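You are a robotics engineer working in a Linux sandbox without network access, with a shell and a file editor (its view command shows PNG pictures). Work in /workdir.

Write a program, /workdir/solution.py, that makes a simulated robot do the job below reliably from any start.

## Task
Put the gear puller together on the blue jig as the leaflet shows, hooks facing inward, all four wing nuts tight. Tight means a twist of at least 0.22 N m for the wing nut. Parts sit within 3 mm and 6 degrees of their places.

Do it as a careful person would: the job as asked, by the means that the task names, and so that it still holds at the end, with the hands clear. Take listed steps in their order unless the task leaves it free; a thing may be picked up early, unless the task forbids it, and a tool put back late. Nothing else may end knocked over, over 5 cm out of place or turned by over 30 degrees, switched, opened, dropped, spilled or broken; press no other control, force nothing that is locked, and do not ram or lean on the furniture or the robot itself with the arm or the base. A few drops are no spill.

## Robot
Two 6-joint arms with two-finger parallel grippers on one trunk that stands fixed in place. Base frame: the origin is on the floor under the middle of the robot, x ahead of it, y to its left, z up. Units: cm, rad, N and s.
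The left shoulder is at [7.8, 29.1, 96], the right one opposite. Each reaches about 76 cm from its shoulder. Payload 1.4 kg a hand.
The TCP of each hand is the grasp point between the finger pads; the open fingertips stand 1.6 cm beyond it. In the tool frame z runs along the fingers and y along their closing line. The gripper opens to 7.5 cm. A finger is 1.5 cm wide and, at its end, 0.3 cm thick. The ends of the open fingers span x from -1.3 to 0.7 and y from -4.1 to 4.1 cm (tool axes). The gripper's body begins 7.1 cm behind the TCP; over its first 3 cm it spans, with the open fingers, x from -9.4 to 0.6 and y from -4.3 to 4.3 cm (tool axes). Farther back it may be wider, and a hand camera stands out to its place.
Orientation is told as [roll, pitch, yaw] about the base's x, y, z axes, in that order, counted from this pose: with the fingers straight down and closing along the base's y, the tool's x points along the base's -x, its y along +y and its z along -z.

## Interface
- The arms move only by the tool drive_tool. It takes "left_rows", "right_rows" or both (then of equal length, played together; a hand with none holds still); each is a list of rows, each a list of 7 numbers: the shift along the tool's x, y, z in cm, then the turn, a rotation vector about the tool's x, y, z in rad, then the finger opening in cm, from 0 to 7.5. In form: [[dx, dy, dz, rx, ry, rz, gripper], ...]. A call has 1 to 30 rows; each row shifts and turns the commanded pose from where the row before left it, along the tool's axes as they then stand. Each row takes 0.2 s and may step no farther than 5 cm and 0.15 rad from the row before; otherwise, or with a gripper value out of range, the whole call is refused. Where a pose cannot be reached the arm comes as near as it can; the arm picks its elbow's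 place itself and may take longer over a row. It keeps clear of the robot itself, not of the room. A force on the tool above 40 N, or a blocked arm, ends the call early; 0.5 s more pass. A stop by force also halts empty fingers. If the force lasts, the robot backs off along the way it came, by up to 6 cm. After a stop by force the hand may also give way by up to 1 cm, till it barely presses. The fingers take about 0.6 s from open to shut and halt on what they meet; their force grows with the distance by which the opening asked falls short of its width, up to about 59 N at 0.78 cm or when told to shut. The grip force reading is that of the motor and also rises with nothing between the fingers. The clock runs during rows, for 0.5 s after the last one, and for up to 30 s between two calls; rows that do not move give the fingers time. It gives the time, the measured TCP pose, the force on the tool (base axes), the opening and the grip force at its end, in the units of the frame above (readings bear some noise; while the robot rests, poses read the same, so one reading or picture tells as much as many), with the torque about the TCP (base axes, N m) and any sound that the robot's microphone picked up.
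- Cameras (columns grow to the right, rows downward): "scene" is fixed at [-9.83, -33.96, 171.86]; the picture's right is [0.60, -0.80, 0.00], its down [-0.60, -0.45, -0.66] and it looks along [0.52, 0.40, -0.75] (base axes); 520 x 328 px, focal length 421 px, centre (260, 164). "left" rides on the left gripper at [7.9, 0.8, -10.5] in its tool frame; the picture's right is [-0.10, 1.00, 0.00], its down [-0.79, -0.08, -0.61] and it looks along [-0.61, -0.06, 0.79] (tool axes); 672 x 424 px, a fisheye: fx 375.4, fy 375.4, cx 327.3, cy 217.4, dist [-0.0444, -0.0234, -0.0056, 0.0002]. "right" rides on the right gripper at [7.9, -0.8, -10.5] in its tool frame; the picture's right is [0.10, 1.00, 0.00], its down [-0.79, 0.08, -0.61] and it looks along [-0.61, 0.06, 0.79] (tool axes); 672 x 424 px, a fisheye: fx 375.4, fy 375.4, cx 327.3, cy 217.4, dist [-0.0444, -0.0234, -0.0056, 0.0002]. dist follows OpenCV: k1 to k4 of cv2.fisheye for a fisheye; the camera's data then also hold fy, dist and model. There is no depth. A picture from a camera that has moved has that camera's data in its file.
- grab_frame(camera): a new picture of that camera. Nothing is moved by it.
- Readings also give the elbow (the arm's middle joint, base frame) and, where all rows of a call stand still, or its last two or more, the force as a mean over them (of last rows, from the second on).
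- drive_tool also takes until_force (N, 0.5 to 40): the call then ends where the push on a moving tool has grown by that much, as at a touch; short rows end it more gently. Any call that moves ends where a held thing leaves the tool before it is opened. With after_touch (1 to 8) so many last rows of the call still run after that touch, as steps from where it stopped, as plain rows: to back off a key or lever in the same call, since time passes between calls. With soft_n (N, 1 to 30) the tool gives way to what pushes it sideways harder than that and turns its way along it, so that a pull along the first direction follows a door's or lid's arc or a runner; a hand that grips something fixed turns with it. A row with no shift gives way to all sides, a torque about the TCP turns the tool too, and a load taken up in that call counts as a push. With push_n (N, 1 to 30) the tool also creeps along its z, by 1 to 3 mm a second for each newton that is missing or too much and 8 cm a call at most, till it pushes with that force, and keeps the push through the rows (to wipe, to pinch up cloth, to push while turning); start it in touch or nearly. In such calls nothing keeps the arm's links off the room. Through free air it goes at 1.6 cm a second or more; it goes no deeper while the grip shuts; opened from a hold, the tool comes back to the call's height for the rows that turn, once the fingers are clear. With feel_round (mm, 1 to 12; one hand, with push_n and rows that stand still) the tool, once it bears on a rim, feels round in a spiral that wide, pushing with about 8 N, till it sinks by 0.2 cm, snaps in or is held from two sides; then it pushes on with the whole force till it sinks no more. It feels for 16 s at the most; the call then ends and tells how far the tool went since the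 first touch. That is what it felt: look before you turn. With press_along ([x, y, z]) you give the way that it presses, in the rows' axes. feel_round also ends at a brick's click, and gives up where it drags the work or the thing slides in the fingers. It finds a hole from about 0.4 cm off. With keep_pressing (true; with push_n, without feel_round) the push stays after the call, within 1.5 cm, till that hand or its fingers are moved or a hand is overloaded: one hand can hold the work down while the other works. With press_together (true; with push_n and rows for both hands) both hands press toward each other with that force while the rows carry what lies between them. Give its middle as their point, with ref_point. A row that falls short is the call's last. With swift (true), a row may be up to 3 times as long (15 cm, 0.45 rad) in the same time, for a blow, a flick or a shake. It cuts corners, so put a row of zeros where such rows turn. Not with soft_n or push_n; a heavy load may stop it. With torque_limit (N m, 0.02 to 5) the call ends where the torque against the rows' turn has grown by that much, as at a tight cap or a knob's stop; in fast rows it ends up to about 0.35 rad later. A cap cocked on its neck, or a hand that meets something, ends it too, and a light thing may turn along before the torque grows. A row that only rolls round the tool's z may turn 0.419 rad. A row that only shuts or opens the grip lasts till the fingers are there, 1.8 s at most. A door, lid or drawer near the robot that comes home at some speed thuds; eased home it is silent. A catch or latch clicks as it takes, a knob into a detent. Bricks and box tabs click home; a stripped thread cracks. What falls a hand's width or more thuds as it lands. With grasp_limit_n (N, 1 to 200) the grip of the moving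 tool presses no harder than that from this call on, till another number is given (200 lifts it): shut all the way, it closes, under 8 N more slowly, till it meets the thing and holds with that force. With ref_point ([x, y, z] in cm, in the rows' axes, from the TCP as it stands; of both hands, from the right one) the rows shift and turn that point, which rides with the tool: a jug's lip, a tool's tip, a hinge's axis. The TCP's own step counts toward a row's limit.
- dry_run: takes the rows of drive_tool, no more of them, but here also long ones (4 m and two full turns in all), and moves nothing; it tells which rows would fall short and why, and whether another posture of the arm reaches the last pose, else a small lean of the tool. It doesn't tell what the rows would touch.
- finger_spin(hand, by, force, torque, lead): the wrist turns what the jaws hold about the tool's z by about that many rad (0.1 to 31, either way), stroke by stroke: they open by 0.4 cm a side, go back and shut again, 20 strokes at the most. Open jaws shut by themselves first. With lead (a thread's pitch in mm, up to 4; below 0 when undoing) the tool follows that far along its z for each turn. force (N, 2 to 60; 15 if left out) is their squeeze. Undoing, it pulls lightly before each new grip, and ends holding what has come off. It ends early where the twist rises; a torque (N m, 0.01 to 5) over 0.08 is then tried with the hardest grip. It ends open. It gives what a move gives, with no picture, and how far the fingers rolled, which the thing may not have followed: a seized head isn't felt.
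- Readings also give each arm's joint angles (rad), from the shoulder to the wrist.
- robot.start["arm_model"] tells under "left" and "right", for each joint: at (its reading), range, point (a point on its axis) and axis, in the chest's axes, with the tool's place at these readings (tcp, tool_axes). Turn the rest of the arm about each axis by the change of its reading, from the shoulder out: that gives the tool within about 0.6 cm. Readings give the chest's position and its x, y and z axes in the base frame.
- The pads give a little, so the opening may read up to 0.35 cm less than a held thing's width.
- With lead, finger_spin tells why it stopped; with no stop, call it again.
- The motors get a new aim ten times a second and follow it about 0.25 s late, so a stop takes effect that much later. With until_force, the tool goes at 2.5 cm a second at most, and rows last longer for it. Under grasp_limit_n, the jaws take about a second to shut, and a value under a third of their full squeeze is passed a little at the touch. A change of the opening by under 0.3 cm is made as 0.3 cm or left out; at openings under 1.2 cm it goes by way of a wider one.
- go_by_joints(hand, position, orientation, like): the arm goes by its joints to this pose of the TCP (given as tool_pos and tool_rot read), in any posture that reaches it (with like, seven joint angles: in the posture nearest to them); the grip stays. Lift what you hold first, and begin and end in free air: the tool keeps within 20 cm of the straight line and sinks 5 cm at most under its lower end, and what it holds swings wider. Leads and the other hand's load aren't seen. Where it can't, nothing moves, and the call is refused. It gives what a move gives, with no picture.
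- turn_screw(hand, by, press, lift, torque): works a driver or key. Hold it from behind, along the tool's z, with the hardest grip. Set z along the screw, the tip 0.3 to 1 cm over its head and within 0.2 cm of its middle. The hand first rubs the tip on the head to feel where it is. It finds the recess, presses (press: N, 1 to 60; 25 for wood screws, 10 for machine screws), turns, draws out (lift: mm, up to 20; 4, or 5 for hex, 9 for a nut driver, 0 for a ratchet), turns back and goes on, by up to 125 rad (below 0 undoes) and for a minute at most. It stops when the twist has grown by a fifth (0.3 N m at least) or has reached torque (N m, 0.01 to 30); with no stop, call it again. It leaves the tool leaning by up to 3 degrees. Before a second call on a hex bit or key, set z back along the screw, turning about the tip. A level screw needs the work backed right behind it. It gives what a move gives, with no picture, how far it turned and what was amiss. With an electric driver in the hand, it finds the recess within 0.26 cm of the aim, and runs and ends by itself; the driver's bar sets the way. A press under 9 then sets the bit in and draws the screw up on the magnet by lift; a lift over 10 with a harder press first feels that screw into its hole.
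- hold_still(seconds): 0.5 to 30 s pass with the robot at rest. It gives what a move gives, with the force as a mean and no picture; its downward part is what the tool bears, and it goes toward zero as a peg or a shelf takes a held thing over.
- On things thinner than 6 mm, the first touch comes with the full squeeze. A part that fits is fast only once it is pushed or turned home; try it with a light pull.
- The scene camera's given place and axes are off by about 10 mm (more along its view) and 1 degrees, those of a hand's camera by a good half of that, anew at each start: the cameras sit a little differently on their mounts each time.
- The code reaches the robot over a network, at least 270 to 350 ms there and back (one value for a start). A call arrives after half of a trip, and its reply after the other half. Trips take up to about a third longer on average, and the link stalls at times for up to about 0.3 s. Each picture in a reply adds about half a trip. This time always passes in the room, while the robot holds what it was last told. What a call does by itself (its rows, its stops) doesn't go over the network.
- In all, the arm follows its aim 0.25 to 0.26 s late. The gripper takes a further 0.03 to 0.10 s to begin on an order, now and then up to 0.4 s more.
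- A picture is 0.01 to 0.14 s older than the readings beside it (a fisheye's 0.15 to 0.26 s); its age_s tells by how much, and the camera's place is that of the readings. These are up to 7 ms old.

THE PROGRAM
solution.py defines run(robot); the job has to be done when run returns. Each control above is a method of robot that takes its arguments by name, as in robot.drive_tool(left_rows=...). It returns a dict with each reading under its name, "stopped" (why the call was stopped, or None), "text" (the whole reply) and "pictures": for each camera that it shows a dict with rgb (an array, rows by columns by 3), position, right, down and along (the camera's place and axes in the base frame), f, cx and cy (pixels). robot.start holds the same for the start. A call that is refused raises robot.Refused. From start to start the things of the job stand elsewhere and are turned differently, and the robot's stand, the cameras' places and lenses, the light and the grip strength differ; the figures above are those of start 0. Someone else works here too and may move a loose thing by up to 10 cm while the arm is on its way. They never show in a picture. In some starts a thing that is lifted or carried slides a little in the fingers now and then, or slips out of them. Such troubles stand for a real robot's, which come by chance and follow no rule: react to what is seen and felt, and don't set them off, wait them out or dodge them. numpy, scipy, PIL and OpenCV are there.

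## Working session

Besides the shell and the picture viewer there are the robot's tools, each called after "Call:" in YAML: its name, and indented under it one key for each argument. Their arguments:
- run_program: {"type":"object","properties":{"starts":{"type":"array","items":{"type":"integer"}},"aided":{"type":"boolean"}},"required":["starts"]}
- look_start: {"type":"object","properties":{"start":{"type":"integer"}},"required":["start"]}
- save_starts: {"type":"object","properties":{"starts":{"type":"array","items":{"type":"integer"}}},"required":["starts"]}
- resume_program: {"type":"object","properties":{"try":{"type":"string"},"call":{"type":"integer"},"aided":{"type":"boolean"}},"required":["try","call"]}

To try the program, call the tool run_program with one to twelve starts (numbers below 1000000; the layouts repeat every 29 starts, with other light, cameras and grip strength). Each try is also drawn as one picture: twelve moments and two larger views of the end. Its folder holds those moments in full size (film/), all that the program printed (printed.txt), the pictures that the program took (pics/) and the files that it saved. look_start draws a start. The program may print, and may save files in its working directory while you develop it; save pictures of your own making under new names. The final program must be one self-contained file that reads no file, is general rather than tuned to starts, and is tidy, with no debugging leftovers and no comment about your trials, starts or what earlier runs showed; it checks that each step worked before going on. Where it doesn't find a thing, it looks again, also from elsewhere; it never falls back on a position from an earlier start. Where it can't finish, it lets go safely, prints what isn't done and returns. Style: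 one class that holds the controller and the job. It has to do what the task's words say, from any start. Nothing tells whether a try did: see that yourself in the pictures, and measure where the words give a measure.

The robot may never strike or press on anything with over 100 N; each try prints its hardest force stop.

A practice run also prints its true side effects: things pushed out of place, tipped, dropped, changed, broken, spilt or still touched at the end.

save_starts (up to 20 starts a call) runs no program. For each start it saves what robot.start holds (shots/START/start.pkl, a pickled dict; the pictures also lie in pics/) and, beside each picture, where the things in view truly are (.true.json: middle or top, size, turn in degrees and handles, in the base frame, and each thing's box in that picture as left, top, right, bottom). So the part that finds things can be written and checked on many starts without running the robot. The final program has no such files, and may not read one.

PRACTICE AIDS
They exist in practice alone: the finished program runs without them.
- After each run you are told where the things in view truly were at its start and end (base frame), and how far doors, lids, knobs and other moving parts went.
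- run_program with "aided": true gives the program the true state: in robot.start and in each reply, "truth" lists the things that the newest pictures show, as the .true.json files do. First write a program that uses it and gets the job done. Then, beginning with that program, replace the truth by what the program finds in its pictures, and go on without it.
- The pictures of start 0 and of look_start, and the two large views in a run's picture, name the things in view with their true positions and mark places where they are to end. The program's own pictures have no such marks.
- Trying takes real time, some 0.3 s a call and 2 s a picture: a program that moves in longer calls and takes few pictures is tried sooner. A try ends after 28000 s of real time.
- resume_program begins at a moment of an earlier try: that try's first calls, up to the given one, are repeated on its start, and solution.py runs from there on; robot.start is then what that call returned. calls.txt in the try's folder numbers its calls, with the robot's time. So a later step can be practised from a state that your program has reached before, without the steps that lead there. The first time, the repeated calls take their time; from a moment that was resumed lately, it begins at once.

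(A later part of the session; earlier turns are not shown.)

```bash
cd /workdir; sed -n 310,420p src/a_geom.py; sed -n 1,85p src/b_shapes.py
```

```text
    k = outline(view, shape, pose, others)
    if len(k) < 8:
        return []
    k = k[np.unique(np.linspace(0, len(k) - 1, 220).astype(int))]
    points = carry(pose, shape.points[k])
    at, normals, scale = across(view, points, shape.along[k] @ pose[:3, :3].T)
    span = np.minimum(shape.length[k] * scale, 6)
    middle = points.mean(0)
    sight = middle - view.pose[:3, 3]
    sideways = unit(np.cross(sight, view.pose[:3, 1]))
    ways = np.array([sideways, unit(np.cross(sight, sideways))]) * np.linalg.norm(sight) / view.lens.f
    flow = np.stack([pixels_of(view, points + way) - at for way in ways])
    steps = np.arange(-reach, reach + 0.1, 1.5)
    grid = np.stack(np.meshgrid(steps, steps, indexing='ij'), -1)
    strength = contrast(view, at + np.einsum('abk,knc->abnc', grid, flow), normals, np.zeros(1))[0][..., 0]
    score = strength @ span / span.sum()
    tops = np.argwhere(score == ndimage.maximum_filter(score, 5))
    tops = tops[np.argsort(-score[tuple(tops.T)])[:count]]
    return [frame(grid[a, b] @ ways) for a, b in tops]


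def refit(views, shape, pose, pivot, spread, others, reach, turns):
    """The best fit of a lying shape that may be turned, and shifted by up to reach pixels of the first view."""
    fits = [Item(pose=pose, match=0.0)]
    for angle in turns:
        start = level(*pivot, angle) @ frame(-pivot) @ pose
        for shift in slide(views[0], shape, start, reach, others, 2):
            place = ground(views[0], pixels_of(views[0], pivot + shift[:3, 3]), pivot[2])
            fits.append(settle(views, shape, frame(place - pivot) @ start, frame(place), spread, others, (4, 3, 3, 2.5, 2.5)))
    return max(fits, key=lambda fit: fit.match)


# ---------------------------------------------------------------- the table from above

CELL = 0.4
CELLS = np.stack(np.meshgrid(np.arange(10, 95, CELL), np.arange(-95, 105, CELL), indexing='ij'), -1)


def cell_of(points):
    """The index of the cells under points."""
    index = np.round((points[..., :2] - CELLS[0, 0]) / CELL).astype(int)
    return tuple(np.moveaxis(np.clip(index, 0, np.subtract(CELLS.shape[:2], 1)), -1, 0))


def disc(radius):
    return (np.hypot(*np.ogrid[-int(radius):int(radius) + 1, -int(radius):int(radius) + 1]) <= radius).astype(np.uint8)


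def gather(views, verdicts, points, prior=1e-3):
    """The mean of the views' verdicts, which are pairs of pictures of a value and its weight, at points."""
    total, count = 0, prior
    for view, verdict in zip(views, verdicts):
        value, weight = np.moveaxis(sample(verdict, pixels_of(view, points)), -1, 0)
        weight = weight / (1 + (np.linalg.norm(points - view.pose[:3, 3], axis=-1) / 45) ** 6)
        total, count = total + weight * value, count + weight
    return (total / count).astype(np.float32)


def floor_plan(views, height, test):
    """The mean verdict of a colour test on each cell of a level plane."""
    verdicts = (np.dstack([test(colours(view)), view.usable]).astype(np.float32) for view in views)
    return gather(views, verdicts, np.dstack([CELLS, np.broadcast_to(height, CELLS.shape[:2])]))


def inside(pose, size, places=CELLS):
    """Which places lie over or under a level rectangle."""
    return np.all(np.abs((places[..., :2] - pose[:2, 3]) @ pose[:2, :2]) < np.divide(size, 2), -1)


def best_patch(verdict, size, height):
    """The level pose of the rectangle whose verdict stands out most from that around it, and by how much."""
    options, cells = [], np.moveaxis(np.mgrid[-60:61, -60:61], 0, -1) * CELL
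    for yaw in np.radians(range(-24, 25, 2)):
        core, wider = (inside(level(0, 0, 0, yaw), np.add(size, more), cells) for more in (0, 4))
        kernel = core / core.sum() - 0.5 * (wider & ~core) / (wider & ~core).sum()
        score = cv2.filter2D(verdict.astype(np.float32), -1, kernel, borderType=cv2.BORDER_CONSTANT)
        top = np.unravel_index(score.argmax(), score.shape)
        options.append((level(*CELLS[top], height, yaw), score[top] - 0.02 * abs(yaw)))
    return max(options, key=lambda option: option[1])


def best_line(verdict):
    """A level pose on the line, running about along y, over which a verdict adds up to most."""
    options = []
    for yaw in np.radians(np.arange(-12, 12.1, 0.5)):
        sums = np.bincount(np.round(CELLS @ (np.cos(yaw), np.sin(yaw)) / CELL + 100).astype(int).ravel(), verdict.ravel())
        sums = ndimage.gaussian_filter1d(sums, 1)
        options.append((level(0, 0, 0, yaw) @ frame(X * (sums.argmax() - 100) * CELL), sums.max()))
    return max(options, key=lambda option: option[1])[0]


def tint(rgb):
    """About -0.4 on wood, 0 on steel, 0.7 on the jig's blue and below -1 on the yoke's red."""
    return np.log(rgb + 2) @ np.float32([-1.4, 1, 0.4])


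def paleness(rgb):
    """Higher on the boards' light, yellow wood than on the table."""
    return np.log(rgb + 2) @ np.float32([-0.35, 1.1, -0.6])


def yellowness(rgb):
    """Higher on brass than on wood."""
    return np.log(rgb + 2) @ np.float32([0, 1, -1])


def jig_colour(rgb):
    return np.interp(tint(rgb), (-0.2, -0.1, 0.3, 0.4), (-0.6, 0, 0, 1)) - 0.4 * (rgb.min(-1) > 170)


# ---------------------------------------------------------------- the things of the job

TABLE, BOARD, PLATE = 74.0, 74.9, 75.0
PITCH = 0.15
OVER_WINGS = 2.4        # by how much the fingers rise to pass over a nut's wings
TIGHT = 0.3             # the twist, in N m, from which a nut counts as tight with a margin
NOTCH = np.pi / 12      # the step in which a nut's turns are planned
DETOUR = 3.0            # what it costs to put a part down on the way, in the units that plans are weighed in
JIG_SIZE, BOARD_SIZE = (21.17, 28.95), (31, 24)
POCKETS = [(7.8, 0.12), (4.0, 6.0), (-4.0, 6.0), (-7.8, 0.12)]
ALONG_Y = frame(axes=turn(-X * np.pi / 2))
UPRIGHT = frame(axes=turn(X * np.pi / 2))
STANDING = np.eye(3)
FLIP = frame(axes=turn(Y * np.pi))


def bulk(part):
    """A prism that only hides things."""
    part.edges = part.edges[:0]
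    return part


def jig_shape():
    """The jig, from the middle of its plate's top: y runs from the hooks' end to the yoke's."""
    parts = [prism(rounded(*JIG_SIZE, 0.8), -0.9, 0, step=0.6)]
    for x, y in POCKETS:
        parts += [prism(ring(1.405, x, y), 0, 1.17, [hexagon(1.74, x, y)], step=0.25), bulk(prism(ring(1.2, x, y), 0, 0.55))]
    for side in (1, -1):
        parts.append(prism(rounded(3.98, 1.6, 0, 8 * side, -10), 0, 1.76, step=0.3))
        for k in (1, -1):
            parts.append(prism(ring(0.29, 8 * side + 1.4 * k, -10, 10), 1.76, 2.53))
            parts.append(prism(ring(0.41, 9.39 * side, 13.3 * k, 12), 0, 0.1, foot=False))
    parts.append(bulk(prism(rounded(8.6, 1.6, 0, 0, -12.6), -0.1, 0)))
    return solid(*parts, *[prism(rounded(1.99, 1.19, 0, 0, y), 0, 1.65, step=0.3) for y in (10, -4)])


def board_shape(strips, height):
    return solid(prism(rounded(*BOARD_SIZE), -0.9, 0, step=0.6),
                 *[prism(rounded(length, width, 0, x, y), 0, height, step=0.3) for length, width, x, y in strips])


BOARDS = {'rack': board_shape([(0.88, 22, x, 0) for x in (7.2, 11.6, -6.2)], 0.78),
          'board': board_shape([(1.7, 1.7, 4, 4.5), (1.7, 1.7, 12.8, 4.4), (1.7, 1.7, 8.4, -5.5)], 1.3)}
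SLOTS = [(kind, level(x, y, 0.78)) for kind, x in (('link', 9.4), ('washer', -6.2)) for y in (8.7, 2.9, -2.9, -8.7)]


def bolt_shape():
    return solid(prism(hexagon(1.69), 0, 0.6, step=0.15), prism(ring(0.5, corners=20), 0.6, 2.62, step=0.15),
                 prism(ring(0.5, corners=20), 2.62, 3.97, foot=False, step=0.15))


def nut_shape():
    wing = np.array([(0.95, 0.05), (2.12, 1.3), (2.15, 1.88), (1.9, 2.16), (1.52, 2.09), (0.77, 1.04)])
    return solid(prism(ring(0.94), 0, 1.0, [ring(0.53, corners=20)], step=0.15),
                 *[prism(wing * (side, 1), -0.175, 0.175, pose=UPRIGHT, step=0.15) for side in (1, -1)])


def jaw_shape():
    """A jaw from the middle of its hole: the shank runs along -y and the hook points along -x."""
    edge = [(-2.5, -12.9), (-2.56, -12.55), (-1.05, -12.45), (-0.71, -11.9), (-0.7, -3.15), (-1.3, 0.05), (-0.32, 3.47),
            (-0.08, 3.8), (0.22, 3.9), (0.63, 3.83), (0.97, 3.48), (1.29, 0.05), (1.06, -3.1), (1.05, -12.4), (0.63, -13.29),
            (-0.25, -13.59)]
    return solid(prism(np.array(edge), -0.58, 0.58, [ring(0.545)], step=0.25))


def yoke_shape():
    """The yoke from between its holes: the spindle's tip points along -y."""
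    angles = np.linspace(-1.42, 1.42, 12)
    ear = np.vstack([(1.5, -1.58), np.c_[4 + 1.195 * np.cos(angles), 1.195 * np.sin(angles)], (1.5, 1.58)])
    return solid(*[prism(ear * (side, 1), -0.55, 0.55, [ring(0.535, 4 * side)]) for side in (1, -1)],
                 prism(ring(1.695), -1.82, 1.82, pose=ALONG_Y, taper=0.875),
                 prism(ring(0.655, corners=16), -11.95, 5.25, pose=ALONG_Y, step=0.3),
                 prism(ring(0.0655, corners=16), -12.85, -11.95, pose=ALONG_Y, taper=10),
                 prism(hexagon(1.61), 5.25, 6.95, pose=ALONG_Y))


def spins(count):
    return [level(0, 0, 0, 2 * np.pi * k / count) for k in range(count)]


def pinches(centres, yaws, width, leans=(0,)):
    """Places to grip: a frame whose y is the closing line, the width there and how ill it suits."""
    return [Item(pose=level(*centre, np.radians(yaw)) @ frame(axes=turn(X * np.radians(lean))), width=width, cost=cost + abs(lean) / 8)
```

```bash
cd /workdir; cat src/e_cal.py src/e_see.py
```

```text
    # ------------------------------------------------------------ calibrating

    def calibrate(self, move_jig):
        """Fits the joints' zeros, the cameras' mounts and the arms' feet to all sightings of the jig."""
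        scale = np.r_[DOUBT, DOUBT, np.array([5, 5, 0.5]) * (1 if move_jig else 1e-6)]
        for _ in range(3):
            normal, pull = np.eye(39), -np.r_[self.arms[0].error, self.arms[1].error, 0, 0, 0] / scale
            for sighting in self.sightings:
                arm = sighting.arm
                first = 18 * (arm is self.arms[1])
                mount = arm.mount @ nudge(arm.error[6:12])
                slope = np.zeros((6, 39))
                if sighting.joints is None:
                    miss = gap(np.eye(4), sighting.camera @ inverse(mount))
                else:
                    tool = tool_at(arm, sighting.joints)
                    miss = gap(tool, self.jig.pose @ sighting.camera @ inverse(mount))
                    slope[:, first:first + 6] = np.kron(np.eye(2), tool[:3, :3].T) @ jacobian(arm, sighting.joints)
                    slope[:, first + 12:first + 18] = adjoint(inverse(tool) @ frame(arm.foot))
                    slope[:, 36:] = -adjoint(inverse(tool) @ self.jig.pose)[:, [0, 1, 5]]
                slope[:, first + 6:first + 12] = adjoint(mount)
                slope *= scale
                weight = np.linalg.inv(sighting.doubt)
                weight /= 1 + miss @ weight @ miss / 40
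                normal += slope.T @ weight @ slope
                pull += slope.T @ weight @ miss
            step = np.linalg.solve(normal, pull) * scale
            self.arms[0].error += step[:18]
            self.arms[1].error += step[18:36]
            self.jig.pose = self.jig.pose @ level(step[36], step[37], 0, step[38])

    def jig_fit(self, view, doubt):
        """Where the jig appears in a view, when its pose is uncertain by about doubt cm; None if it isn't seen."""
        shape, others = self.landmark, self.others(view, self.jig)
        starts = [self.jig.pose] if len(outline(view, shape, self.jig.pose, others)) >= 150 else []
        if doubt > 1:
            starts.append(best_patch(floor_plan([view], PLATE, jig_colour), JIG_SIZE, PLATE)[0])
        rough, fits = doubt > 0.35, []
        for start in starts:
            for shift in slide(view, shape, start, min(24 * doubt, 40), others, 3) if rough else [np.eye(4)]:
                fits.append(settle([view], shape, shift @ start, shift @ view.tool, np.repeat([1, 0.05], 3) * min(doubt, 1),
                                   others, (10, 8, 6, 4, 3, 2.5, 2.5) if rough else (6, 4, 3, 2.5, 2.5)))
        best = max(fits, key=lambda fit: fit.match, default=None)
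        return best if best and best.match > 0.5 else None

    def register(self, view):
        """Moves a view till it agrees with the jig.  Gives what leads from true poses to those that the arm takes them for."""
        fit = self.jig_fit(view, 0.2) or self.jig_fit(view, 0.5)
        slip = fit.pose @ inverse(self.jig.pose) if fit else np.eye(4)
        self.note('jig', fit and fit.match, carry(slip, carry(view.tool, Z)) - carry(view.tool, Z))
        view.pose, view.tool = inverse(slip) @ view.pose, inverse(slip) @ view.tool
        return slip

    def sight_jig(self, view, doubt, move_jig=False):
        """Uses a view of the jig to calibrate."""
        fit = self.jig_fit(view, doubt)
        if fit:
            self.sightings.append(Item(arm=view.arm, joints=view.joints, camera=inverse(fit.pose) @ view.pose,
                                       doubt=fit.doubt + np.diag(np.repeat([0.06, 0.002], 3) ** 2)))
            self.calibrate(move_jig)
        return fit

    def sharpen(self, views):
        """Calibrates with whatever these views show of the jig, and brings their poses up to date."""
        for view in views:
            view.pose, view.tool = self.camera(view.arm, view.joints), tool_at(view.arm, view.joints)
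            if not any(sighting.joints is view.joints for sighting in self.sightings):
                self.sight_jig(view, 0.3, True)
        for view in views:
            view.pose, view.tool = self.camera(view.arm, view.joints), tool_at(view.arm, view.joints)

    def others(self, view, thing):
        """The shapes and poses of what may hide a thing in a view."""
        return [(other.shape, view.tool @ other.grip if other is view.arm.held else other.pose)
                for other in self.fixtures + self.parts if other is not thing and other.pose is not None]

    def viewpoints(self, arm, target, distances, yaws, tilts):
        """Joints from which the camera looks at a point, in clear air."""
        cloud, radial = self.surroundings(), np.arctan2(*(target - arm.foot)[1::-1])
        for distance, yaw, tilt in product(distances, yaws, tilts):
            pose = hand_pose((0, 0, 0), radial + yaw, tilt)
            pose[:3, 3] = target - pose[:3, :3] @ (LENS + distance * np.array([-0.33, 0, 0.944]))
            joints = solve(arm, pose, 0.12)
            if joints is not None and joints[2] > STRAIGHT + 0.4 and pose[2, 3] > 84 and self.clearance(pose, cloud, 0, 7.5) > 2.2:
                yield joints

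    def find_jig(self):
        """Looks over the table from above with every camera till the blue plate shows."""
        self.park(self.arms[1])
        views = []
        for yaws in ((0.75, 0.25), (1.0, 0.5, 0, -0.4)):
            for arm, yaw in product(self.arms, yaws):
                self.travel(arm, np.array([yaw, -0.13, 1.7, 1.27, 1.57, 0]), 7.5)
                views.append(self.look(arm))
            self.jig.pose, share = best_patch(floor_plan(views, PLATE, jig_colour), JIG_SIZE, PLATE)
            if share > 0.5:
                return views
        raise Failed('the jig was not found')

    def learn_arm(self, arm, count=8):
        """Looks at the jig from stances as unlike each other as can be."""
        options = [joints for spot in ((0, 0, 0), (-6, 5, 0), (5, 3, 0), (-5, -6, 0), (4, -6, 0))
                   for joints in self.viewpoints(arm, carry(self.jig.pose, spot), (22, 30), np.linspace(-1.5, 1.5, 7), (-0.3, 0, 0.3, 0.6))]
        for joints in list(options[::3]):
            options += [joints + (0, 0, 0, 0, lean, 0) - (lean * 0.45 * arm.signs[0] * arm.signs[4], 0.04, 0, 0, 0, 0) for lean in (-0.3, 0.3)]
        cloud = self.surroundings()
        options = np.array([joints for joints in options if self.clearance(tool_at(arm, joints), cloud, 0, 7.5) > 2.2])
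        chosen = [options[np.abs(options - options.mean(0)).sum(1).argmin()]]
        while len(chosen) < count:
            apart = np.linalg.norm((options[:, None] - chosen) * (1.5, 1, 1, 1, 2, 0.7), axis=2).min(1)
            chosen.append(options[apart.argmax()])
        seen = 0
        while chosen:
            here = self.joints(arm) if seen else chosen[0]
            self.travel(arm, chosen.pop(np.abs(np.array(chosen) - here).max(1).argmin()), 7.5)
            seen += bool(self.sight_jig(self.look(arm), (3, 2, 1.5, 1)[min(seen, 3)], True))
        if seen < count / 2:
            raise Failed('the jig is not where it seemed to be')

    # ------------------------------------------------------------ finding the things

    def best_views(self, views, point, count):
        """The nearest views that show a point, from different sides."""
        chosen = []
        around = point + np.vstack([np.eye(3), -np.eye(3)]) * 1.2
        shown = [sample(view.usable, pixels_of(view, around), cv2.INTER_NEAREST).mean() for view in views]
        for k in np.argsort([np.linalg.norm(view.pose[:3, 3] - point) + 60 * (1 - part) for view, part in zip(views, shown)]):
            sight = unit(views[k].pose[:3, 3] - point)
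            if shown[k] > 0.3 and len(chosen) < count and all(sight @ unit(view.pose[:3, 3] - point) < 0.99 for view in chosen):
                chosen.append(views[k])
        return chosen

    def chart(self, views):
        """Finds the table's top, the leaflet and the boards."""
        shade = floor_plan(views, TABLE, tint)
        shade = np.clip(shade - np.median(shade[inside(self.jig.pose, (40, 110))]), 0.03, 0.2)
        edge = best_line((np.roll(shade, 2, 0) - np.roll(shade, -2, 0)) * inside(self.jig.pose @ frame(-24 * X), (16, 110)))
        foot = best_patch((np.roll(shade, -3, 0) - np.roll(shade, 3, 0)) * inside(self.jig.pose @ frame(22 * X), (19, 80)) * 6, (2.4, 42), TABLE)[0]
        self.leaflet = foot @ frame(axes=turn(0.3 * Y)) @ frame((4, 0, 13))
        self.boxes = self.stand + [(self.leaflet, np.array([4, 21.2, 15]))]
        self.top = ((CELLS - edge[:2, 3]) @ edge[:2, 0] > 0.5) & inside(self.jig.pose, (68, 119)) & ~inside(foot @ frame(10 * X), (21, 42.6))
        pale = floor_plan(views, BOARD, paleness)
        wood = self.top & ~inside(self.jig.pose, np.add(JIG_SIZE, 1))
        pale = np.clip((pale - np.median(pale[wood])) / 0.06, -0.5, 1.5) * wood
        found = []
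        for _ in BOARDS:
            start = best_patch(pale, BOARD_SIZE, BOARD)[0]
            pale[inside(start, BOARD_SIZE)] = 0
            near = self.best_views(views, start[:3, 3], 5)
            fits = {kind: max((settle(near, shape, start @ spin, start, np.array([0.6, 0.6, 0.1, 0.003, 0.003, 0.03]), (), (9, 7, 5, 4, 3, 2.5))
                               for spin in spins(2)), key=lambda fit: fit.match) for kind, shape in BOARDS.items()}
            found.append(fits)
        found.sort(key=lambda fits: fits['board'].match - fits['rack'].match)
        self.fixtures[1:] = [Item(kind=kind, shape=shape, pose=fits[kind].pose) for (kind, shape), fits in zip(BOARDS.items(), found)]
        self.note('boards', [[round(fit.match, 2) for fit in fits.values()] for fits in found])
        self.heights = np.full(CELLS.shape[:2], TABLE)
        for fixture in self.fixtures:
            size, height = (JIG_SIZE, PLATE) if fixture is self.jig else (BOARD_SIZE, BOARD)
            pose = level(*fixture.pose[:2, 3], height, heading(fixture.pose))
            self.boxes.append((pose @ frame(-Z), np.r_[size, 2] / 2))
            self.heights[inside(pose, size)] = height
            points = carry(pose, fixture.shape.cloud)
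            np.maximum.at(self.heights, cell_of(points), points[:, 2])

    def lay(self, part):
        """Corrects the pose of a part that seems to lie a little over, under or aslant the ground."""
        floor = ndimage.minimum_filter(self.heights, 2)[cell_of(carry(part.pose, part.shape.cloud))]
        up = max((part.pose[:3, :3] @ rest[2] for rest in KINDS[part.kind].rests), key=lambda up: up[2])
        flat = np.ptp(floor) < 0.05 and up[2] > 0.99 and part.kind != 'yoke'
        pose = frame(middle_of(part), turn(np.cross(up, Z) * flat)) @ frame(-middle_of(part)) @ part.pose
        if (rise := np.max(floor - carry(pose, part.shape.cloud)[:, 2])) > -0.3 and (flat or rise > 0):
            part.pose = frame(Z * (rise if flat else min(rise, 0.3))) @ pose

    def strangeness(self, view, test):
        """How surely each pixel shows something that a colour test tells from the wood under it, and how much it counts."""
        shade, cue = (cv2.GaussianBlur(measure(colours(view)), (0, 0), 0.6) for measure in (tint, test))
        pixels = np.moveaxis(np.indices(shade.shape)[::-1], 0, -1)
        low = ground(view, pixels, TABLE)
        high = low + (view.pose[:3, 3] - low) * (PLATE - TABLE) / (view.pose[2, 3] - TABLE)
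        plate = inside(self.jig.pose, np.add(JIG_SIZE, -0.5), high)
        wood = self.top[cell_of(low)] & ~inside(self.jig.pose, np.add(JIG_SIZE, 0.6), high) & ~inside(self.jig.pose, np.add(JIG_SIZE, 0.6), low)
        weight = view.usable * (plate | wood)
        plain = wood & (view.usable > 0) & (shade < -0.15) & (shade > -0.75)
        filled = np.where(plain, cue, np.median(cue[plain]) if plain.any() else 0)
        usual = cv2.medianBlur(np.uint8(np.clip(128 + 160 * filled, 0, 255)), 51) / 160 - 0.8
        value = np.maximum(np.where(plate, (0.42 - shade) / 0.2, (cue - usual - 0.05) / 0.1), (-0.8 - shade) / 0.2)
        verdict = np.dstack([np.clip(value, 0, 1), weight]).astype(np.float32)
        paint(verdict, view, carry(self.leaflet, list(product((-4.3, 0), (-21.2, -7, 7, 21.2), (-13, 0, 15)))), (0, 0), 2)
        for thing in [self.jig] + self.parts:
            self.explain(view, verdict, thing)
        return verdict

    def explain(self, view, verdict, thing):
        if thing.pose is not None:
            for part in thing.shape.prisms[thing is self.jig:]:
                paint(verdict, view, carry(thing.pose, part.corners), (0, 0), 2)

    def guesses(self, kind, seed, views, verdicts):
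        """The poses in which a part, resting at a seed point, best fills what is strange there, and how far each may lean."""
        shape, chance, count = KINDS[kind].shape, np.random.default_rng(0), 120
        size = np.ptp(shape.cloud, axis=0).max()
        step, corner = 0.15 + size / 60, np.r_[seed - 0.8 * size - 0.5, TABLE]
        grid = np.moveaxis(np.indices(np.ceil(np.array([1.6 * size + 1, 1.6 * size + 1, 6]) / step).astype(int)), 0, -1)
        volume = gather(views, verdicts, grid * step + corner, 0.15)
        points = thin(shape.cloud, 0.35 + size / 25)
        middle, floor, found = points.mean(0), ndimage.minimum_filter(self.heights, 2), []
        uneven = np.ptp(self.heights[np.linalg.norm(CELLS - seed, axis=-1) < 0.6 * size]) > 0.3
        for rest, sway in product(KINDS[kind].rests, [KINDS[kind].sway] if kind == 'yoke' else [0, KINDS[kind].sway][:1 + uneven]):
            states = np.c_[np.tile(seed, (12, 1)), np.arange(12) * np.pi / 6, np.zeros((12, 2))]
            noise = np.array([0, 0, 0.2, sway, sway * min(1, 6 / size)])
            for shrink in (1, 1, 0.6, 0.4, 0.25, 0.15):
                tried = (states[:, None] + chance.normal(size=(12, count, 5)) * noise * shrink * (np.arange(count) > 0)[:, None]).reshape(-1, 5)
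                axes = Rotation.from_euler('ZYX', tried[:, 2:]).as_matrix() @ rest
                world = (points - middle) @ axes.transpose(0, 2, 1)
                if not noise[0]:
                    tried[:, :2] -= world[np.arange(len(tried)), chance.integers(len(points), size=len(tried)), :2]
                    noise[:2] = 0.25 + size / 25
                world[..., :2] += tried[:, None, :2]
                rise = np.max(floor[cell_of(world)] - world[..., 2], 1)
                world[..., 2] += rise[:, None]
                fill = ndimage.map_coordinates(volume, np.moveaxis((world - corner) / step, -1, 0), order=1).mean(1)
                best = np.arange(12) * count + fill.reshape(12, count).argmax(1)
                states = tried[best]
            poses = []
            for k in best[np.argsort(-fill[best])]:
                pose = frame((*tried[k, :2], rise[k]), axes[k]) @ frame(-middle)
                if len(poses) < 2 and all(likeness(kind, pose, other) > 0.08 * size for other in poses):
                    poses.append(pose)
                    found.append((fill[k], pose, sway))
        least = max(0.75 * max(fill for fill, _, _ in found), 0.4 if size > 6 else 0.3)
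        return [(pose, sway) for fill, pose, sway in found if fill > least]

    def silhouette(self, views, verdicts, shape, pose):
        """The share of a shape's silhouettes that is strange, and that part's mean area less the rest's."""
        strange, whole, shown = 0, 1e-6, 1e-6
        for view, verdict in zip(views, verdicts):
            mask = np.zeros(view.usable.shape, np.uint8)
            for part in shape.prisms:
                paint(mask, view, carry(pose, part.corners), 1)
            value, weight = verdict[cv2.erode(mask, np.ones((2, 2), np.uint8)) > 0].T
            area = (np.linalg.norm(view.pose[:3, 3] - pose[:3, 3]) / view.lens.f) ** 2
            strange, whole, shown = strange + value @ weight * area, whole + weight.sum() * area, shown + weight.sum() / max(len(weight), 1)
        return strange / whole, (strange - 0.5 * (whole - strange)) / shown

    def identify(self, kinds, seed, views, verdicts):
        """The part that best accounts for something strange at a seed point."""
        def some(point, count):
            chosen = self.best_views(views, point, count)
            return chosen, [verdicts[views.index(view)] for view in chosen]

        def rate(kind, pose, sway, turns=None):
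            shape, pivot, lean = KINDS[kind].shape, carry(pose, KINDS[kind].middle), 0.01 + 0.5 * sway
            near, spread = some(pivot, 4), np.array([0.3, 0.3, 0.1 + lean, lean, lean, 0.3])
            if turns is None:
                fit = settle(near[0], shape, pose, frame(pivot), spread, others, (8, 6, 5, 4, 3, 2.5, 2.5) if shape.radius > 5 else (4, 3, 3, 2.5, 2.5))
            else:
                fit = refit(near[0], shape, pose, pivot, spread, others, 7.5, turns / shape.radius)
            share, area = self.silhouette(*near, shape, fit.pose)
            return Item(kind=kind, pose=fit.pose, sway=sway, merit=fit.match * min(share + 0.35, 1),
                        rank=fit.match ** 1.5 * max(area, 0.2) ** 0.5 * (0.85 if sway else 1))

        wide, others = some(np.r_[seed, self.heights[cell_of(seed)] + 1], 7), self.others(views[0], None)
        fits = []
        for kind in kinds if len(wide[0]) > 1 else ():
            rough = [rate(kind, pose, sway) for pose, sway in self.guesses(kind, seed, *wide)]
            best = max(rough, key=lambda fit: fit.rank, default=None)
            fits += [best, rate(kind, best.pose, best.sway, np.arange(-2, 3) * 0.4)] if best and best.merit > 0.15 else []
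        self.note('identify', seed.round(1), ['%s%s t%d m%.2f r%.2f' % (fit.kind, '*' * (fit.sway > 0), np.degrees(np.arccos(fit.pose[2, 2])), fit.merit, fit.rank) for fit in fits])
        return max(fits, key=lambda fit: fit.rank, default=None)

    def missing(self, kind):
        return KINDS[kind].count - sum(part.kind == kind for part in self.parts)

    def find_parts(self, views, least=0.3):
        """Finds the parts that are not yet known: on the rack, then anywhere, the big ones first."""
        def add(found):
            self.parts.append(Item(kind=found.kind, shape=KINDS[found.kind].shape, pose=found.pose, sway=found.sway, grip=None, seat=None,
                                   merit=found.merit))
            for view, verdict in zip(views, verdicts):
                self.explain(view, verdict, self.parts[-1])

        verdicts, used = [], None
        for kind, slot in SLOTS:
            pose = self.fixtures[1].pose @ slot
            if self.missing(kind) and all(np.linalg.norm(part.pose[:3, 3] - pose[:3, 3]) > 1.5 for part in self.parts):
                fit = settle(self.best_views(views, pose[:3, 3], 4), KINDS[kind].shape, pose, pose, np.array([0.2, 0.2, 0.05, 0.01, 0.01, 0.03]),
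                             self.others(views[0], None), (4, 3, 2.5))
                self.note('slot', kind, fit.match)
                if fit.match > 0.45:
                    add(Item(kind=kind, pose=fit.pose, sway=0, merit=fit.match))
        for kinds, area, test in ((['yoke'], 6, tint), (['jaw', 'link'], 9, tint), (['bolt', 'nut'], 0.6, tint), (['washer'], 1, yellowness)):
            if not any(map(self.missing, kinds)):
                continue
            if test is not used:
                verdicts[:], used = [self.strangeness(view, test) for view in views], test
            if kinds == ['yoke']:
                plan = floor_plan(views, TABLE + 2.5, lambda rgb: tint(rgb) < -0.9) * self.top
            else:
                plan = np.max([gather(views, verdicts, np.dstack([CELLS, self.heights + rise]), 0.15) for rise in (0.4, 1.2)], 0)
            plan = cv2.GaussianBlur(plan, (0, 0), area ** 0.5)
            peaks, fits = np.argwhere((plan == ndimage.maximum_filter(plan, 5)) & (plan > 0.25)), []
            for peak in peaks[np.argsort(-plan[tuple(peaks.T)])][:24]:
                seed = CELLS[tuple(peak)]
                if all(np.linalg.norm(carry(fit.pose, KINDS[fit.kind].shape.cloud)[:, :2] - seed, axis=1).min() > 0.9 for fit in fits):
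                    fit = self.identify([kind for kind in kinds if self.missing(kind)], seed, views, verdicts)
                    fits += [fit] if fit and fit.merit > least else []
            for fit in sorted(fits, key=lambda fit: -fit.merit):
                middle = middle_of(fit)
                if self.missing(fit.kind) and all(np.linalg.norm((carry(part.pose, part.shape.cloud) - middle) * (1, 1, 0.3), axis=1).min() > 0.7 for part in self.parts):
                    add(fit)
```

```bash
cd /workdir; cat src/e_sur.py src/f_plan.py src/g_job.py
```

```text
    def picture_from(self, arm, joints):
        """Takes a picture from a stance; gives none if the arm can't get there."""
        with suppress(Failed):
            self.travel(arm, joints, 7.5)
            return [self.look(arm)]
        return []

    def sweep(self, shift):
        """Takes pictures of the whole table top, each arm on its side."""
        views = []
        for arm, rows in zip(self.arms[::-1], ((-50, -35, -20, -5), (0, 15, 30, 45))):
            spots = []
            for number, y in enumerate(rows):
                for x in (-17, 0, 16)[::1 if number % 2 else -1]:
                    way = (carry(self.jig.pose, (x + shift[0], y + shift[1], 0)) - arm.foot) * (1, 1, 0)
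                    spot = arm.foot * (1, 1, 0) + unit(way) * np.clip(np.linalg.norm(way), 20, 56) + Z * PLATE
                    if all(np.linalg.norm(spot - other) > 8 for other in spots):
                        views += self.picture_from(arm, next(self.viewpoints(arm, spot, (30, 35, 26), (shift[2],), (0.1, -0.1, 0.3, -0.3, 0.5)), None))
                        spots.append(spot)
        return views

    def inspect(self, point, distances=(22, 26, 30, 35)):
        """Takes pictures of a place from up to three sides."""
        arm = min(self.arms, key=lambda arm: np.linalg.norm(point - arm.foot) - 8 * (arm is self.active))
        views = []
        for yaws, tilts in (((0.8, 0.5), (0.3, 0.1, 0.5, -0.2)), ((0,), (-0.3, -0.1, 0.1, 0.3, 0.5)), ((-0.8, -0.5), (0.3, 0.1, 0.5, -0.2))):
            views += self.picture_from(arm, next(self.viewpoints(arm, point, distances, yaws, tilts), None))
        return views

    def review(self, views, least=0.45):
        """Forgets the loose parts that these views don't confirm, and finds all that are missing, with a closer look at unclear ones."""
        for part in list(self.parts):
            near = self.best_views(views, middle_of(part), 3)
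            if part.seat is None and len(near) > 1 and np.linalg.norm(near[0].pose[:3, 3] - middle_of(part)) < 40:
                fit = settle(near, part.shape, part.pose, frame(middle_of(part)), np.array([0.15, 0.15, 0.05, 0.01, 0.01, 0.05]), self.others(near[0], part))
                self.note('review', part.kind, fit.match)
                if fit.match < min(0.42, 0.75 * part.merit):
                    self.parts.remove(part)
        known = list(self.parts)
        self.find_parts(views)
        if unclear := [part for part in self.parts if part not in known and part.merit < 0.5]:
            for part in unclear:
                views += self.inspect(middle_of(part), (19, 22, 26, 30, 35))
            self.parts = [part for part in self.parts if part not in unclear]
            self.find_parts(views, least)

    def search(self, views=()):
        """Sweeps the table, each time from other places, till all parts are known."""
        views = list(views)
        for shift, least in (((0, 0, 0), 0.42), ((7, -7, 0.4), 0.37), ((-5, 7, -0.4), 0.3))[bool(views):]:
            if any(map(self.missing, KINDS)):
                views += self.sweep(shift)
                self.review(views, least)

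    def get_ready(self):
        """Finds the jig, calibrates both arms on it, and finds everything else."""
        views = self.find_jig()
        self.boxes = self.stand + [(self.jig.pose @ frame((17, 0, -1), turn(Y * 0.25)) @ frame((2, 0, 14)), np.array([2, 29, 14]))]
        for arm in self.arms:
            self.learn_arm(arm)
        views += self.sweep((0, 0, 0))
        self.sharpen(views)
        self.chart(views)
        self.review(views, 0.37)
        self.search(views)

    def seek(self, part, places):
        """Looks for a part that isn't where it was thought to be: round the likely places first, then everywhere."""
        self.parts.remove(part)
        views = []
        for distances, place in product(((22, 26, 30, 35), (36, 32, 28)), places):
            if self.missing(part.kind):
                views += self.inspect(place, distances)
                self.review(views)
        self.search()

    # ------------------------------------------------------------ planning

    def strain(self, arm, tools):
        """What it costs an arm to stand with its tool at poses; infinite where it can't."""
        joints = postures(arm, tools, 0.1)
        tilt = np.arcsin(np.clip(-tools[..., 2, 0], -1, 1))
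        cost = (4 * (tilt - 0.1) ** 2 + 0.1 * joints[..., 5] ** 2 + 5 * np.maximum(joints[..., 0] - 1, 0)
                + np.interp(joints[..., 2] - STRAIGHT, (0.2, 0.45, 0.7, 1.9, 2.4), (9, 1, 0, 0, 5)))
        if np.any(close := np.isfinite(cost) & (tools[..., 0, 3] < 38)):
            cost[close] += np.interp(body_gap(arm, joints[close]), (0.1, 1.5), (5, 0), left=np.nan)
        for tool in (tool for other, tool in self.setbacks if other is arm):
            near = np.linalg.norm(tools[..., :3, 3] - tool[:3, 3], axis=-1) < 4
            cost += 1.5 * (near & (np.sum(tools[..., :3, :3] * tool[:3, :3], (-1, -2)) > 2.9))
        return np.where(np.isnan(cost) | (tools[..., 2, 2] > -0.55), np.inf, cost)

    def crowding(self, tools, widths, openings, cloud):
        """What the want of room costs the hand at poses, while its fingers move between widths and openings."""
        _, first, back = np.unique(np.c_[tools.reshape(-1, 16), widths].round(3) + 0, axis=0, return_index=True, return_inverse=True)
        tools, widths, openings = tools[first], widths[first], openings[first]
        points = hand_points(tools, openings)
        surfaces = self.box_gap(points, HAND[:, 3]) + 0.03
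        cost = np.where(surfaces < 0, np.inf, 2 * np.maximum(1.2 - self.box_gap(points[:, HAND[:, 3] > 0], HAND[HAND[:, 3] > 0, 3]), 0))
        cloud = cloud[cloud[:, 2] > points[surfaces >= 0, :, 2].min(initial=100) - 0.5]
        apart = cKDTree(thin(tools[:, :3, 3], 1.5)).query(cloud)[0]
        cloud = np.vstack([np.zeros(3), cloud[apart < 4.5], thin(cloud[(apart >= 4.5) & (apart < 17)], 0.6)])
        for k in np.array_split(np.flatnonzero(surfaces >= 0), len(tools) // 50 + 1):
            room = hand_gap((cloud - tools[k, None, :3, 3]) @ tools[k, :3, :3], widths[k, None], openings[k, None]).min(1, initial=1)
            cost[k] += np.where(room < 0.02, np.inf, 6 * np.maximum(0.45 - room, 0))
        return cost[back.ravel()]

    def hold_costs(self, part, poses, lift, spare):
        """For each pose of a part, each arm and each grip: what it costs to hold it there and straight above, and to open by spare."""
        grips = grips_of(part.kind)
        tools = np.array(poses)[:, None] @ grips.tools
        costs = np.stack([np.maximum(self.strain(arm, tools), self.strain(arm, frame(Z * lift) @ tools)) for arm in self.arms], 1)
        which, k = np.nonzero(np.isfinite(costs).any(1))
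        if len(k):
            costs[which, :, k] += self.crowding(tools[which, k], grips.widths[k], (grips.widths + spare)[k], self.surroundings([part]))[:, None]
        return costs

    def turning(self, nut, seat, rise):
        """A nut's poses on its bolt, clockwise in steps; for each, each arm and each grip, the cost and how many steps are free."""
        poses = [self.jig.pose @ seat.pose @ level(0, 0, rise, -NOTCH * k) for k in range(round(2 * np.pi / NOTCH))]
        costs = self.hold_costs(nut, poses, OVER_WINGS, 1.3) + np.where(grips_of('nut').widths < 1, np.inf, 0)
        ahead = np.array([np.roll(costs, -k, 0) for k in range(13)])
        free = np.cumprod(np.isfinite(ahead), 0)
        return poses, np.where(free[0], np.where(free, ahead, 0).sum(0) / np.maximum(free.sum(0), 1), np.inf), free.sum(0) - 1

    def seat_goals(self, part, seat):
        """The poses in which a part may be let go on its seat, and their costs for each arm and grip."""
        if part.kind == 'nut':
            poses, costs, free = self.turning(part, seat, seat.drop)
            goals = [Item(pose=frame(-Z * seat.drop) @ pose, seat=seat, short=seat.drop) for pose in poses]
            return goals, np.where(free < 3, np.inf, costs + 0.6 * np.maximum(10 - free, 0))
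        shorts = (0.3, 0.5, 0.7) if part.kind == 'washer' else (0, 0.25)
        goals = [Item(pose=self.jig.pose @ seat.pose @ alike, seat=seat, short=short) for short in shorts for alike in KINDS[part.kind].alike]
        costs = self.hold_costs(part, [frame(Z * goal.short) @ goal.pose for goal in goals], seat.drop + 0.6, 0.7)
        return goals, costs + np.array([2 * (goal.short - shorts[0]) for goal in goals])[:, None, None]

    def rests(self, part, axes):
        """Free, level places on the table and boards for a part turned so, and what their tightness costs."""
        free = self.top & (ndimage.maximum_filter(self.heights, 3) == ndimage.minimum_filter(self.heights, 3))
        free &= ~inside(self.jig.pose, np.add(JIG_SIZE, 1))
        free[cell_of(self.surroundings([part] + self.fixtures))] = False
        room = ndimage.distance_transform_edt(free) * CELL
        points = (thin(part.shape.cloud, 0.7) - KINDS[part.kind].middle) @ axes.T
        places = CELLS[::6, ::6][room[::6, ::6] > 1.5]
        room = room[cell_of(places[:, None] + points[:, :2])].min(1)
        places, room = places[room > 1.1], room[room > 1.1]
        poses = np.tile(frame(axes=axes) @ frame(np.negative(KINDS[part.kind].middle)), (len(places), 1, 1))
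        poses[:, :2, 3] += places
        poses[:, 2, 3] = self.heights[cell_of(places)] - (part.shape.cloud @ axes[2]).min()
        return poses, 0.6 * np.maximum(4 - room, 0)

    def rest_goals(self, part, leans, before, after=None):
        """The best free places for a part, given the costs of each arm and grip on the way there and on from there."""
        grips, ranked = grips_of(part.kind), []
        period = 2 * np.pi / max(len([alike for alike in KINDS[part.kind].alike if alike[2, 2] > 0]), 1)
        for lean, price in leans:
            k = np.flatnonzero(over_ground(part.kind, lean) & np.isfinite(before if after is None else np.minimum(before, after)).any(0))
            for yaw in np.arange(0, period if abs(lean[2, 2]) > 0.999 else 2 * np.pi, np.pi / 6) if len(k) else ():
                poses, tight = self.rests(part, turn(Z * yaw) @ lean)
                for pose, cost in zip(poses, tight + price):
                    ranked.append((cost, pose, k))
        ranked = [ranked[k] for k in self.chance.permutation(len(ranked))[:700]]
        for number, (cost, pose, k) in enumerate(ranked):
            strain = np.array([self.strain(arm, pose @ grips.tools[k]) for arm in self.arms])
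            onward = 0 if after is None else min((0.5 * strain + after[:, k]).min(), 40)
            ranked[number] = (cost + (before[:, k] + 0.5 * strain).min() + onward, cost, pose)
        ranked = sorted((entry for entry in ranked if np.isfinite(entry[0])), key=lambda entry: entry[0])[:6]
        goals = [Item(pose=pose, seat=None) for _, _, pose in ranked]
        if not goals:
            return [], np.full((0, *before.shape), np.inf)
        costs = 0.5 * self.hold_costs(part, [goal.pose for goal in goals], 2, 1.0)
        onward = 0 if after is None else np.minimum((costs + after).min((1, 2)), 40)
        return goals, costs + (onward + np.array([cost for _, cost, _ in ranked]))[:, None, None]

    def best_move(self, part, before, goals, costs):
        total, grips = before + costs, grips_of(part.kind)
        if not np.isfinite(total).any():
            return Item(cost=np.inf)
        goal, arm, k = np.unravel_index(total.argmin(), total.shape)
        return Item(part=part, arm=self.arms[arm], tool=grips.tools[k], width=grips.widths[k], cost=total.min(), arrived=False, **vars(goals[goal]))

    def plan(self, part, goals, costs, direct=True):
        """The next move of a part on its way to one of the goals: there, or to a place where it is gripped anew."""
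        kind, grips = KINDS[part.kind], grips_of(part.kind)
        before = grips.costs + 0.5 * self.hold_costs(part, [part.pose], 2, 1.2)[0]
        moves = [self.best_move(part, before, goals, costs) if direct else Item(cost=np.inf)]
        if moves[0].cost > DETOUR + 3 and np.isfinite(before).any():
            rest = max(kind.rests, key=lambda rest: rest[2] @ part.pose[2, :3])
            after = grips.costs + costs.min(0)
            if kind.topple and rest is not STANDING:
                leans = [(turn(unit(rotvec(rest)) * kind.topple * share), 4 * share) for share in (0.3, 0.65, 1)]
                moves.append(self.best_move(part, before, *self.rest_goals(part, leans, before)))
                lying = np.where(over_ground(part.kind, rest), grips.costs, np.full((2, 1), np.inf))
                after = lying + self.rest_goals(part, leans, lying)[1].min(0, initial=np.inf)
            if len(moves) < 2 or np.isinf(moves[1].cost):
                moves.append(self.best_move(part, before, *self.rest_goals(part, [(rest, 0)], before, after)))
            moves[-1].cost += DETOUR
        return min(moves, key=lambda move: move.cost)

    def in_the_way(self, seats, margin):
        """The loose parts that lie over or near seats."""
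        tree = cKDTree(np.vstack([carry(self.jig.pose @ seat.pose, KINDS[seat.kind].shape.cloud)[:, :2] for seat in seats]))
        return [part for part in self.parts if part.seat is None and tree.query(carry(part.pose, part.shape.cloud)[:, :2])[0].min() < margin]

    def suits(self, part, seat):
        """Whether a part is free to go on a seat: a jaw has to lie on the right side for it."""
        return part.seat is None and part.kind == seat.kind and (part.kind != 'jaw' or part.pose[2, 2] * seat.pose[2, 2] > 0)

    def aside(self, part):
        seat = next(seat for seat in self.seats + [None] if seat is None or seat.part is None and self.suits(part, seat))
        if seat is None:
            raise Failed('a jaw lies on its wrong side')
        return self.plan(part, *self.seat_goals(part, seat), direct=False)

    def next_move(self, seat):
        """The next move toward filling a seat: what lies in the way is cleared first."""
        for part in self.parts:
            if part.seat is None:
                self.lay(part)
        blocking = self.in_the_way([seat], 1.0)
        for part in sorted(self.in_the_way([other for other in self.seats if other.part is None], 1.6), key=lambda part: -KINDS[part.kind].mass):
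            if (part.kind != seat.kind or part in blocking[1:]) and np.isfinite((move := self.aside(part)).cost):
                return move
        parts = [part for part in blocking if self.suits(part, seat)] or [part for part in self.parts if self.suits(part, seat)]
        if not parts:
            raise Failed(f'no {seat.kind} is at hand')
        goals, costs = self.seat_goals(parts[0], seat)
        moves = []
        for part in sorted(parts, key=lambda part: np.linalg.norm(part.pose[:3, 3] - goals[0].pose[:3, 3]) + 30 * (part.pose[2, 2] < 0.5)):
            if not moves or min(move.cost for move in moves) > 3:
                moves.append(self.plan(part, goals, costs))
        best = min(moves, key=lambda move: move.cost)
        if np.isfinite(best.cost) and np.isfinite(costs).any():
            return best
        places = np.array([part.pose[:3, 3] for part in parts] + [goals[0].pose[:3, 3]])
        for other in self.parts:
            if other.seat is None and other not in parts and cKDTree(places).query(carry(other.pose, other.shape.cloud))[0].min() < 6:
                if np.isfinite((move := self.aside(other)).cost):
                    return move
        raise Failed(f'no way was found to bring a {seat.kind} to its place')

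    # ------------------------------------------------------------ taking

    def relocate(self, view, part):
        """Fits a lying part to a close view, starting from where it is thought to be."""
        lean = 0.01 + 0.2 * part.sway
        turns = {'washer': (0,), 'bolt': (0, -0.35, 0.35)}.get(part.kind, np.arange(-1, 2) * 0.5 / part.shape.radius)
        fit = refit([view], part.shape, part.pose, middle_of(part), np.array([0.3, 0.3, 0.04 + 0.03 * part.shape.radius, lean, lean, 0.15]),
                    self.others(view, part), 36, turns)
        self.note('refit', part.kind, fit.match, gap(part.pose, fit.pose))
        if fit.match < 0.45:
            raise Failed(f'a {part.kind} is not where it was')
        part.pose = fit.pose

    def held_fit(self, view, part):
        """Finds how a part sits in the fingers."""
        whole, pads = Item(**{**vars(view), 'usable': view.whole}), view.tool @ frame(Z)
        fingers = fingers_in(view)
        spread, swing = np.array([0.15, 0.05, 0.15, 0.03, 0.08, 0.06]), 0.5 / part.shape.radius
        fit = settle([whole], part.shape, view.tool @ part.grip, pads, spread, fingers)
        if fit.match < 0.6 or part.kind == 'bolt':
            droop = unit(pads[:3, :3].T @ np.cross(Z, carry(view.tool @ part.grip, KINDS[part.kind].middle) - pads[:3, 3]))
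            turns = [Y * 0, Y * swing, -Y * swing] + [droop * angle for angle in (0.07, 0.13, 0.19) if part.shape.radius > 5]
            for way, spin in product(turns, (0, -0.35, 0.35) if part.kind == 'bolt' else (0,)):
                start = pads @ frame(axes=turn(way)) @ frame(-Z) @ part.grip @ level(0, 0, 0, spin)
                for shift in slide(whole, part.shape, start, 24, fingers):
                    shift = frame(shift[:3, 3] - view.tool[:3, 1] * (view.tool[:3, 1] @ shift[:3, 3]))
                    other = settle([whole], part.shape, shift @ start, shift @ pads, spread, fingers, (4, 3, 3, 2.5, 2.5))
                    fit = other if other.match > fit.match + 0.03 else fit
        self.note('held', part.kind, fit.match, gap(part.grip, inverse(view.tool) @ fit.pose), self.opening(view.arm))
        if fit.match < 0.4:
            raise Failed(f'a {part.kind} sits wrongly in the fingers')
        part.grip = inverse(view.tool) @ fit.pose

    def touch_down(self, arm, pose):
        """Brings the tool just over a pose where it or its load meets the ground, and lowers it with the shoulder till it bears."""
        joints, shoulder = solve(arm, pose, 0.0), np.eye(6)[1]
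        if joints is None:
            raise Failed('a pose is out of reach')
        step = shoulder * 0.35 / jacobian(arm, joints)[2, 1]
        self.line(arm, tool_at(arm, joints + step), pace=1.0, learn=False)
        self.reach(arm, tool_at(arm, joints + step), 0.12, 0.25)
        stance = self.stance(arm)
        stance = stance + step * (pose[2, 3] - 0.1 - tool_at(arm, stance)[2, 3]) / 0.35
        self.drive(arm, [self.bearing(arm, stance, pose[:3, 3], 2) + shoulder * self.friction(arm, stance)] * 2)

    def shut(self, arm, part, width, force):
        """Shuts the fingers on a part and checks its width."""
        self.set_grip(arm, 0, force)
        part.grip, part.width, arm.held = inverse(self.tool(arm)) @ part.pose, self.opening(arm), part
        self.note('shut', width, part.width, self.now[arm.name + '_finger_force'])
        if not -0.42 < part.width - width < 0.25:
            arm.held = None
            self.set_grip(arm, max(width, part.width) + 1)
            raise Failed(f'a {part.kind} was missed')

    def take(self, move):
        """Looks at a part from close by and picks it up.  Returns False if it lies otherwise than the move was planned for."""
        part, arm = move.part, move.arm
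        planned = part.pose @ move.tool
        roomy = hand_gap(carry(inverse(planned), self.surroundings([part])), move.width, move.width + 1.8).min() > 0.3
        self.hover(arm, [frame(Z * rise) @ planned @ frame(-Z * back) for rise, back in ((1, 4.5), (0, 4.5), (3, 2), (2, 0))],
                   move.width + (1.8 if roomy else 1.2))
        self.relocate(self.look(arm), part)
        pose = part.pose @ move.tool
        if np.linalg.norm((pose - planned)[:2, 3]) > 0.8 or np.abs(gap(planned, pose)[3:]).max() > 0.12:
            return False
        self.line(arm, pose @ frame(-2.5 * Z))
        self.reach(arm, pose @ frame(-2.5 * Z), 0.15, 0.4, tries=2)
        if self.box_gap(hand_points(planned, move.width + 1), HAND[:, 3]) < 0.2:
            self.touch_down(arm, pose)
        else:
            self.line(arm, pose)
            self.reach(arm, pose, 0.12, 0.12, tries=5)
        self.note('reach', gap(pose, self.tool(arm)))
        if np.abs(carry(self.tool(arm), Z) - carry(pose, Z)).max() > 0.55:
            raise Failed(f'the fingers did not get round a {part.kind}')
        self.shut(arm, part, move.width, 200)
        part.grip = inverse(move.tool @ nudge(gap(pose, self.tool(arm)) * (1, 0, 1, 0, 1, 0)))
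        self.lift(arm, 4, pace=0.8)
        self.held_fit(self.look(arm), part)
        return True
```

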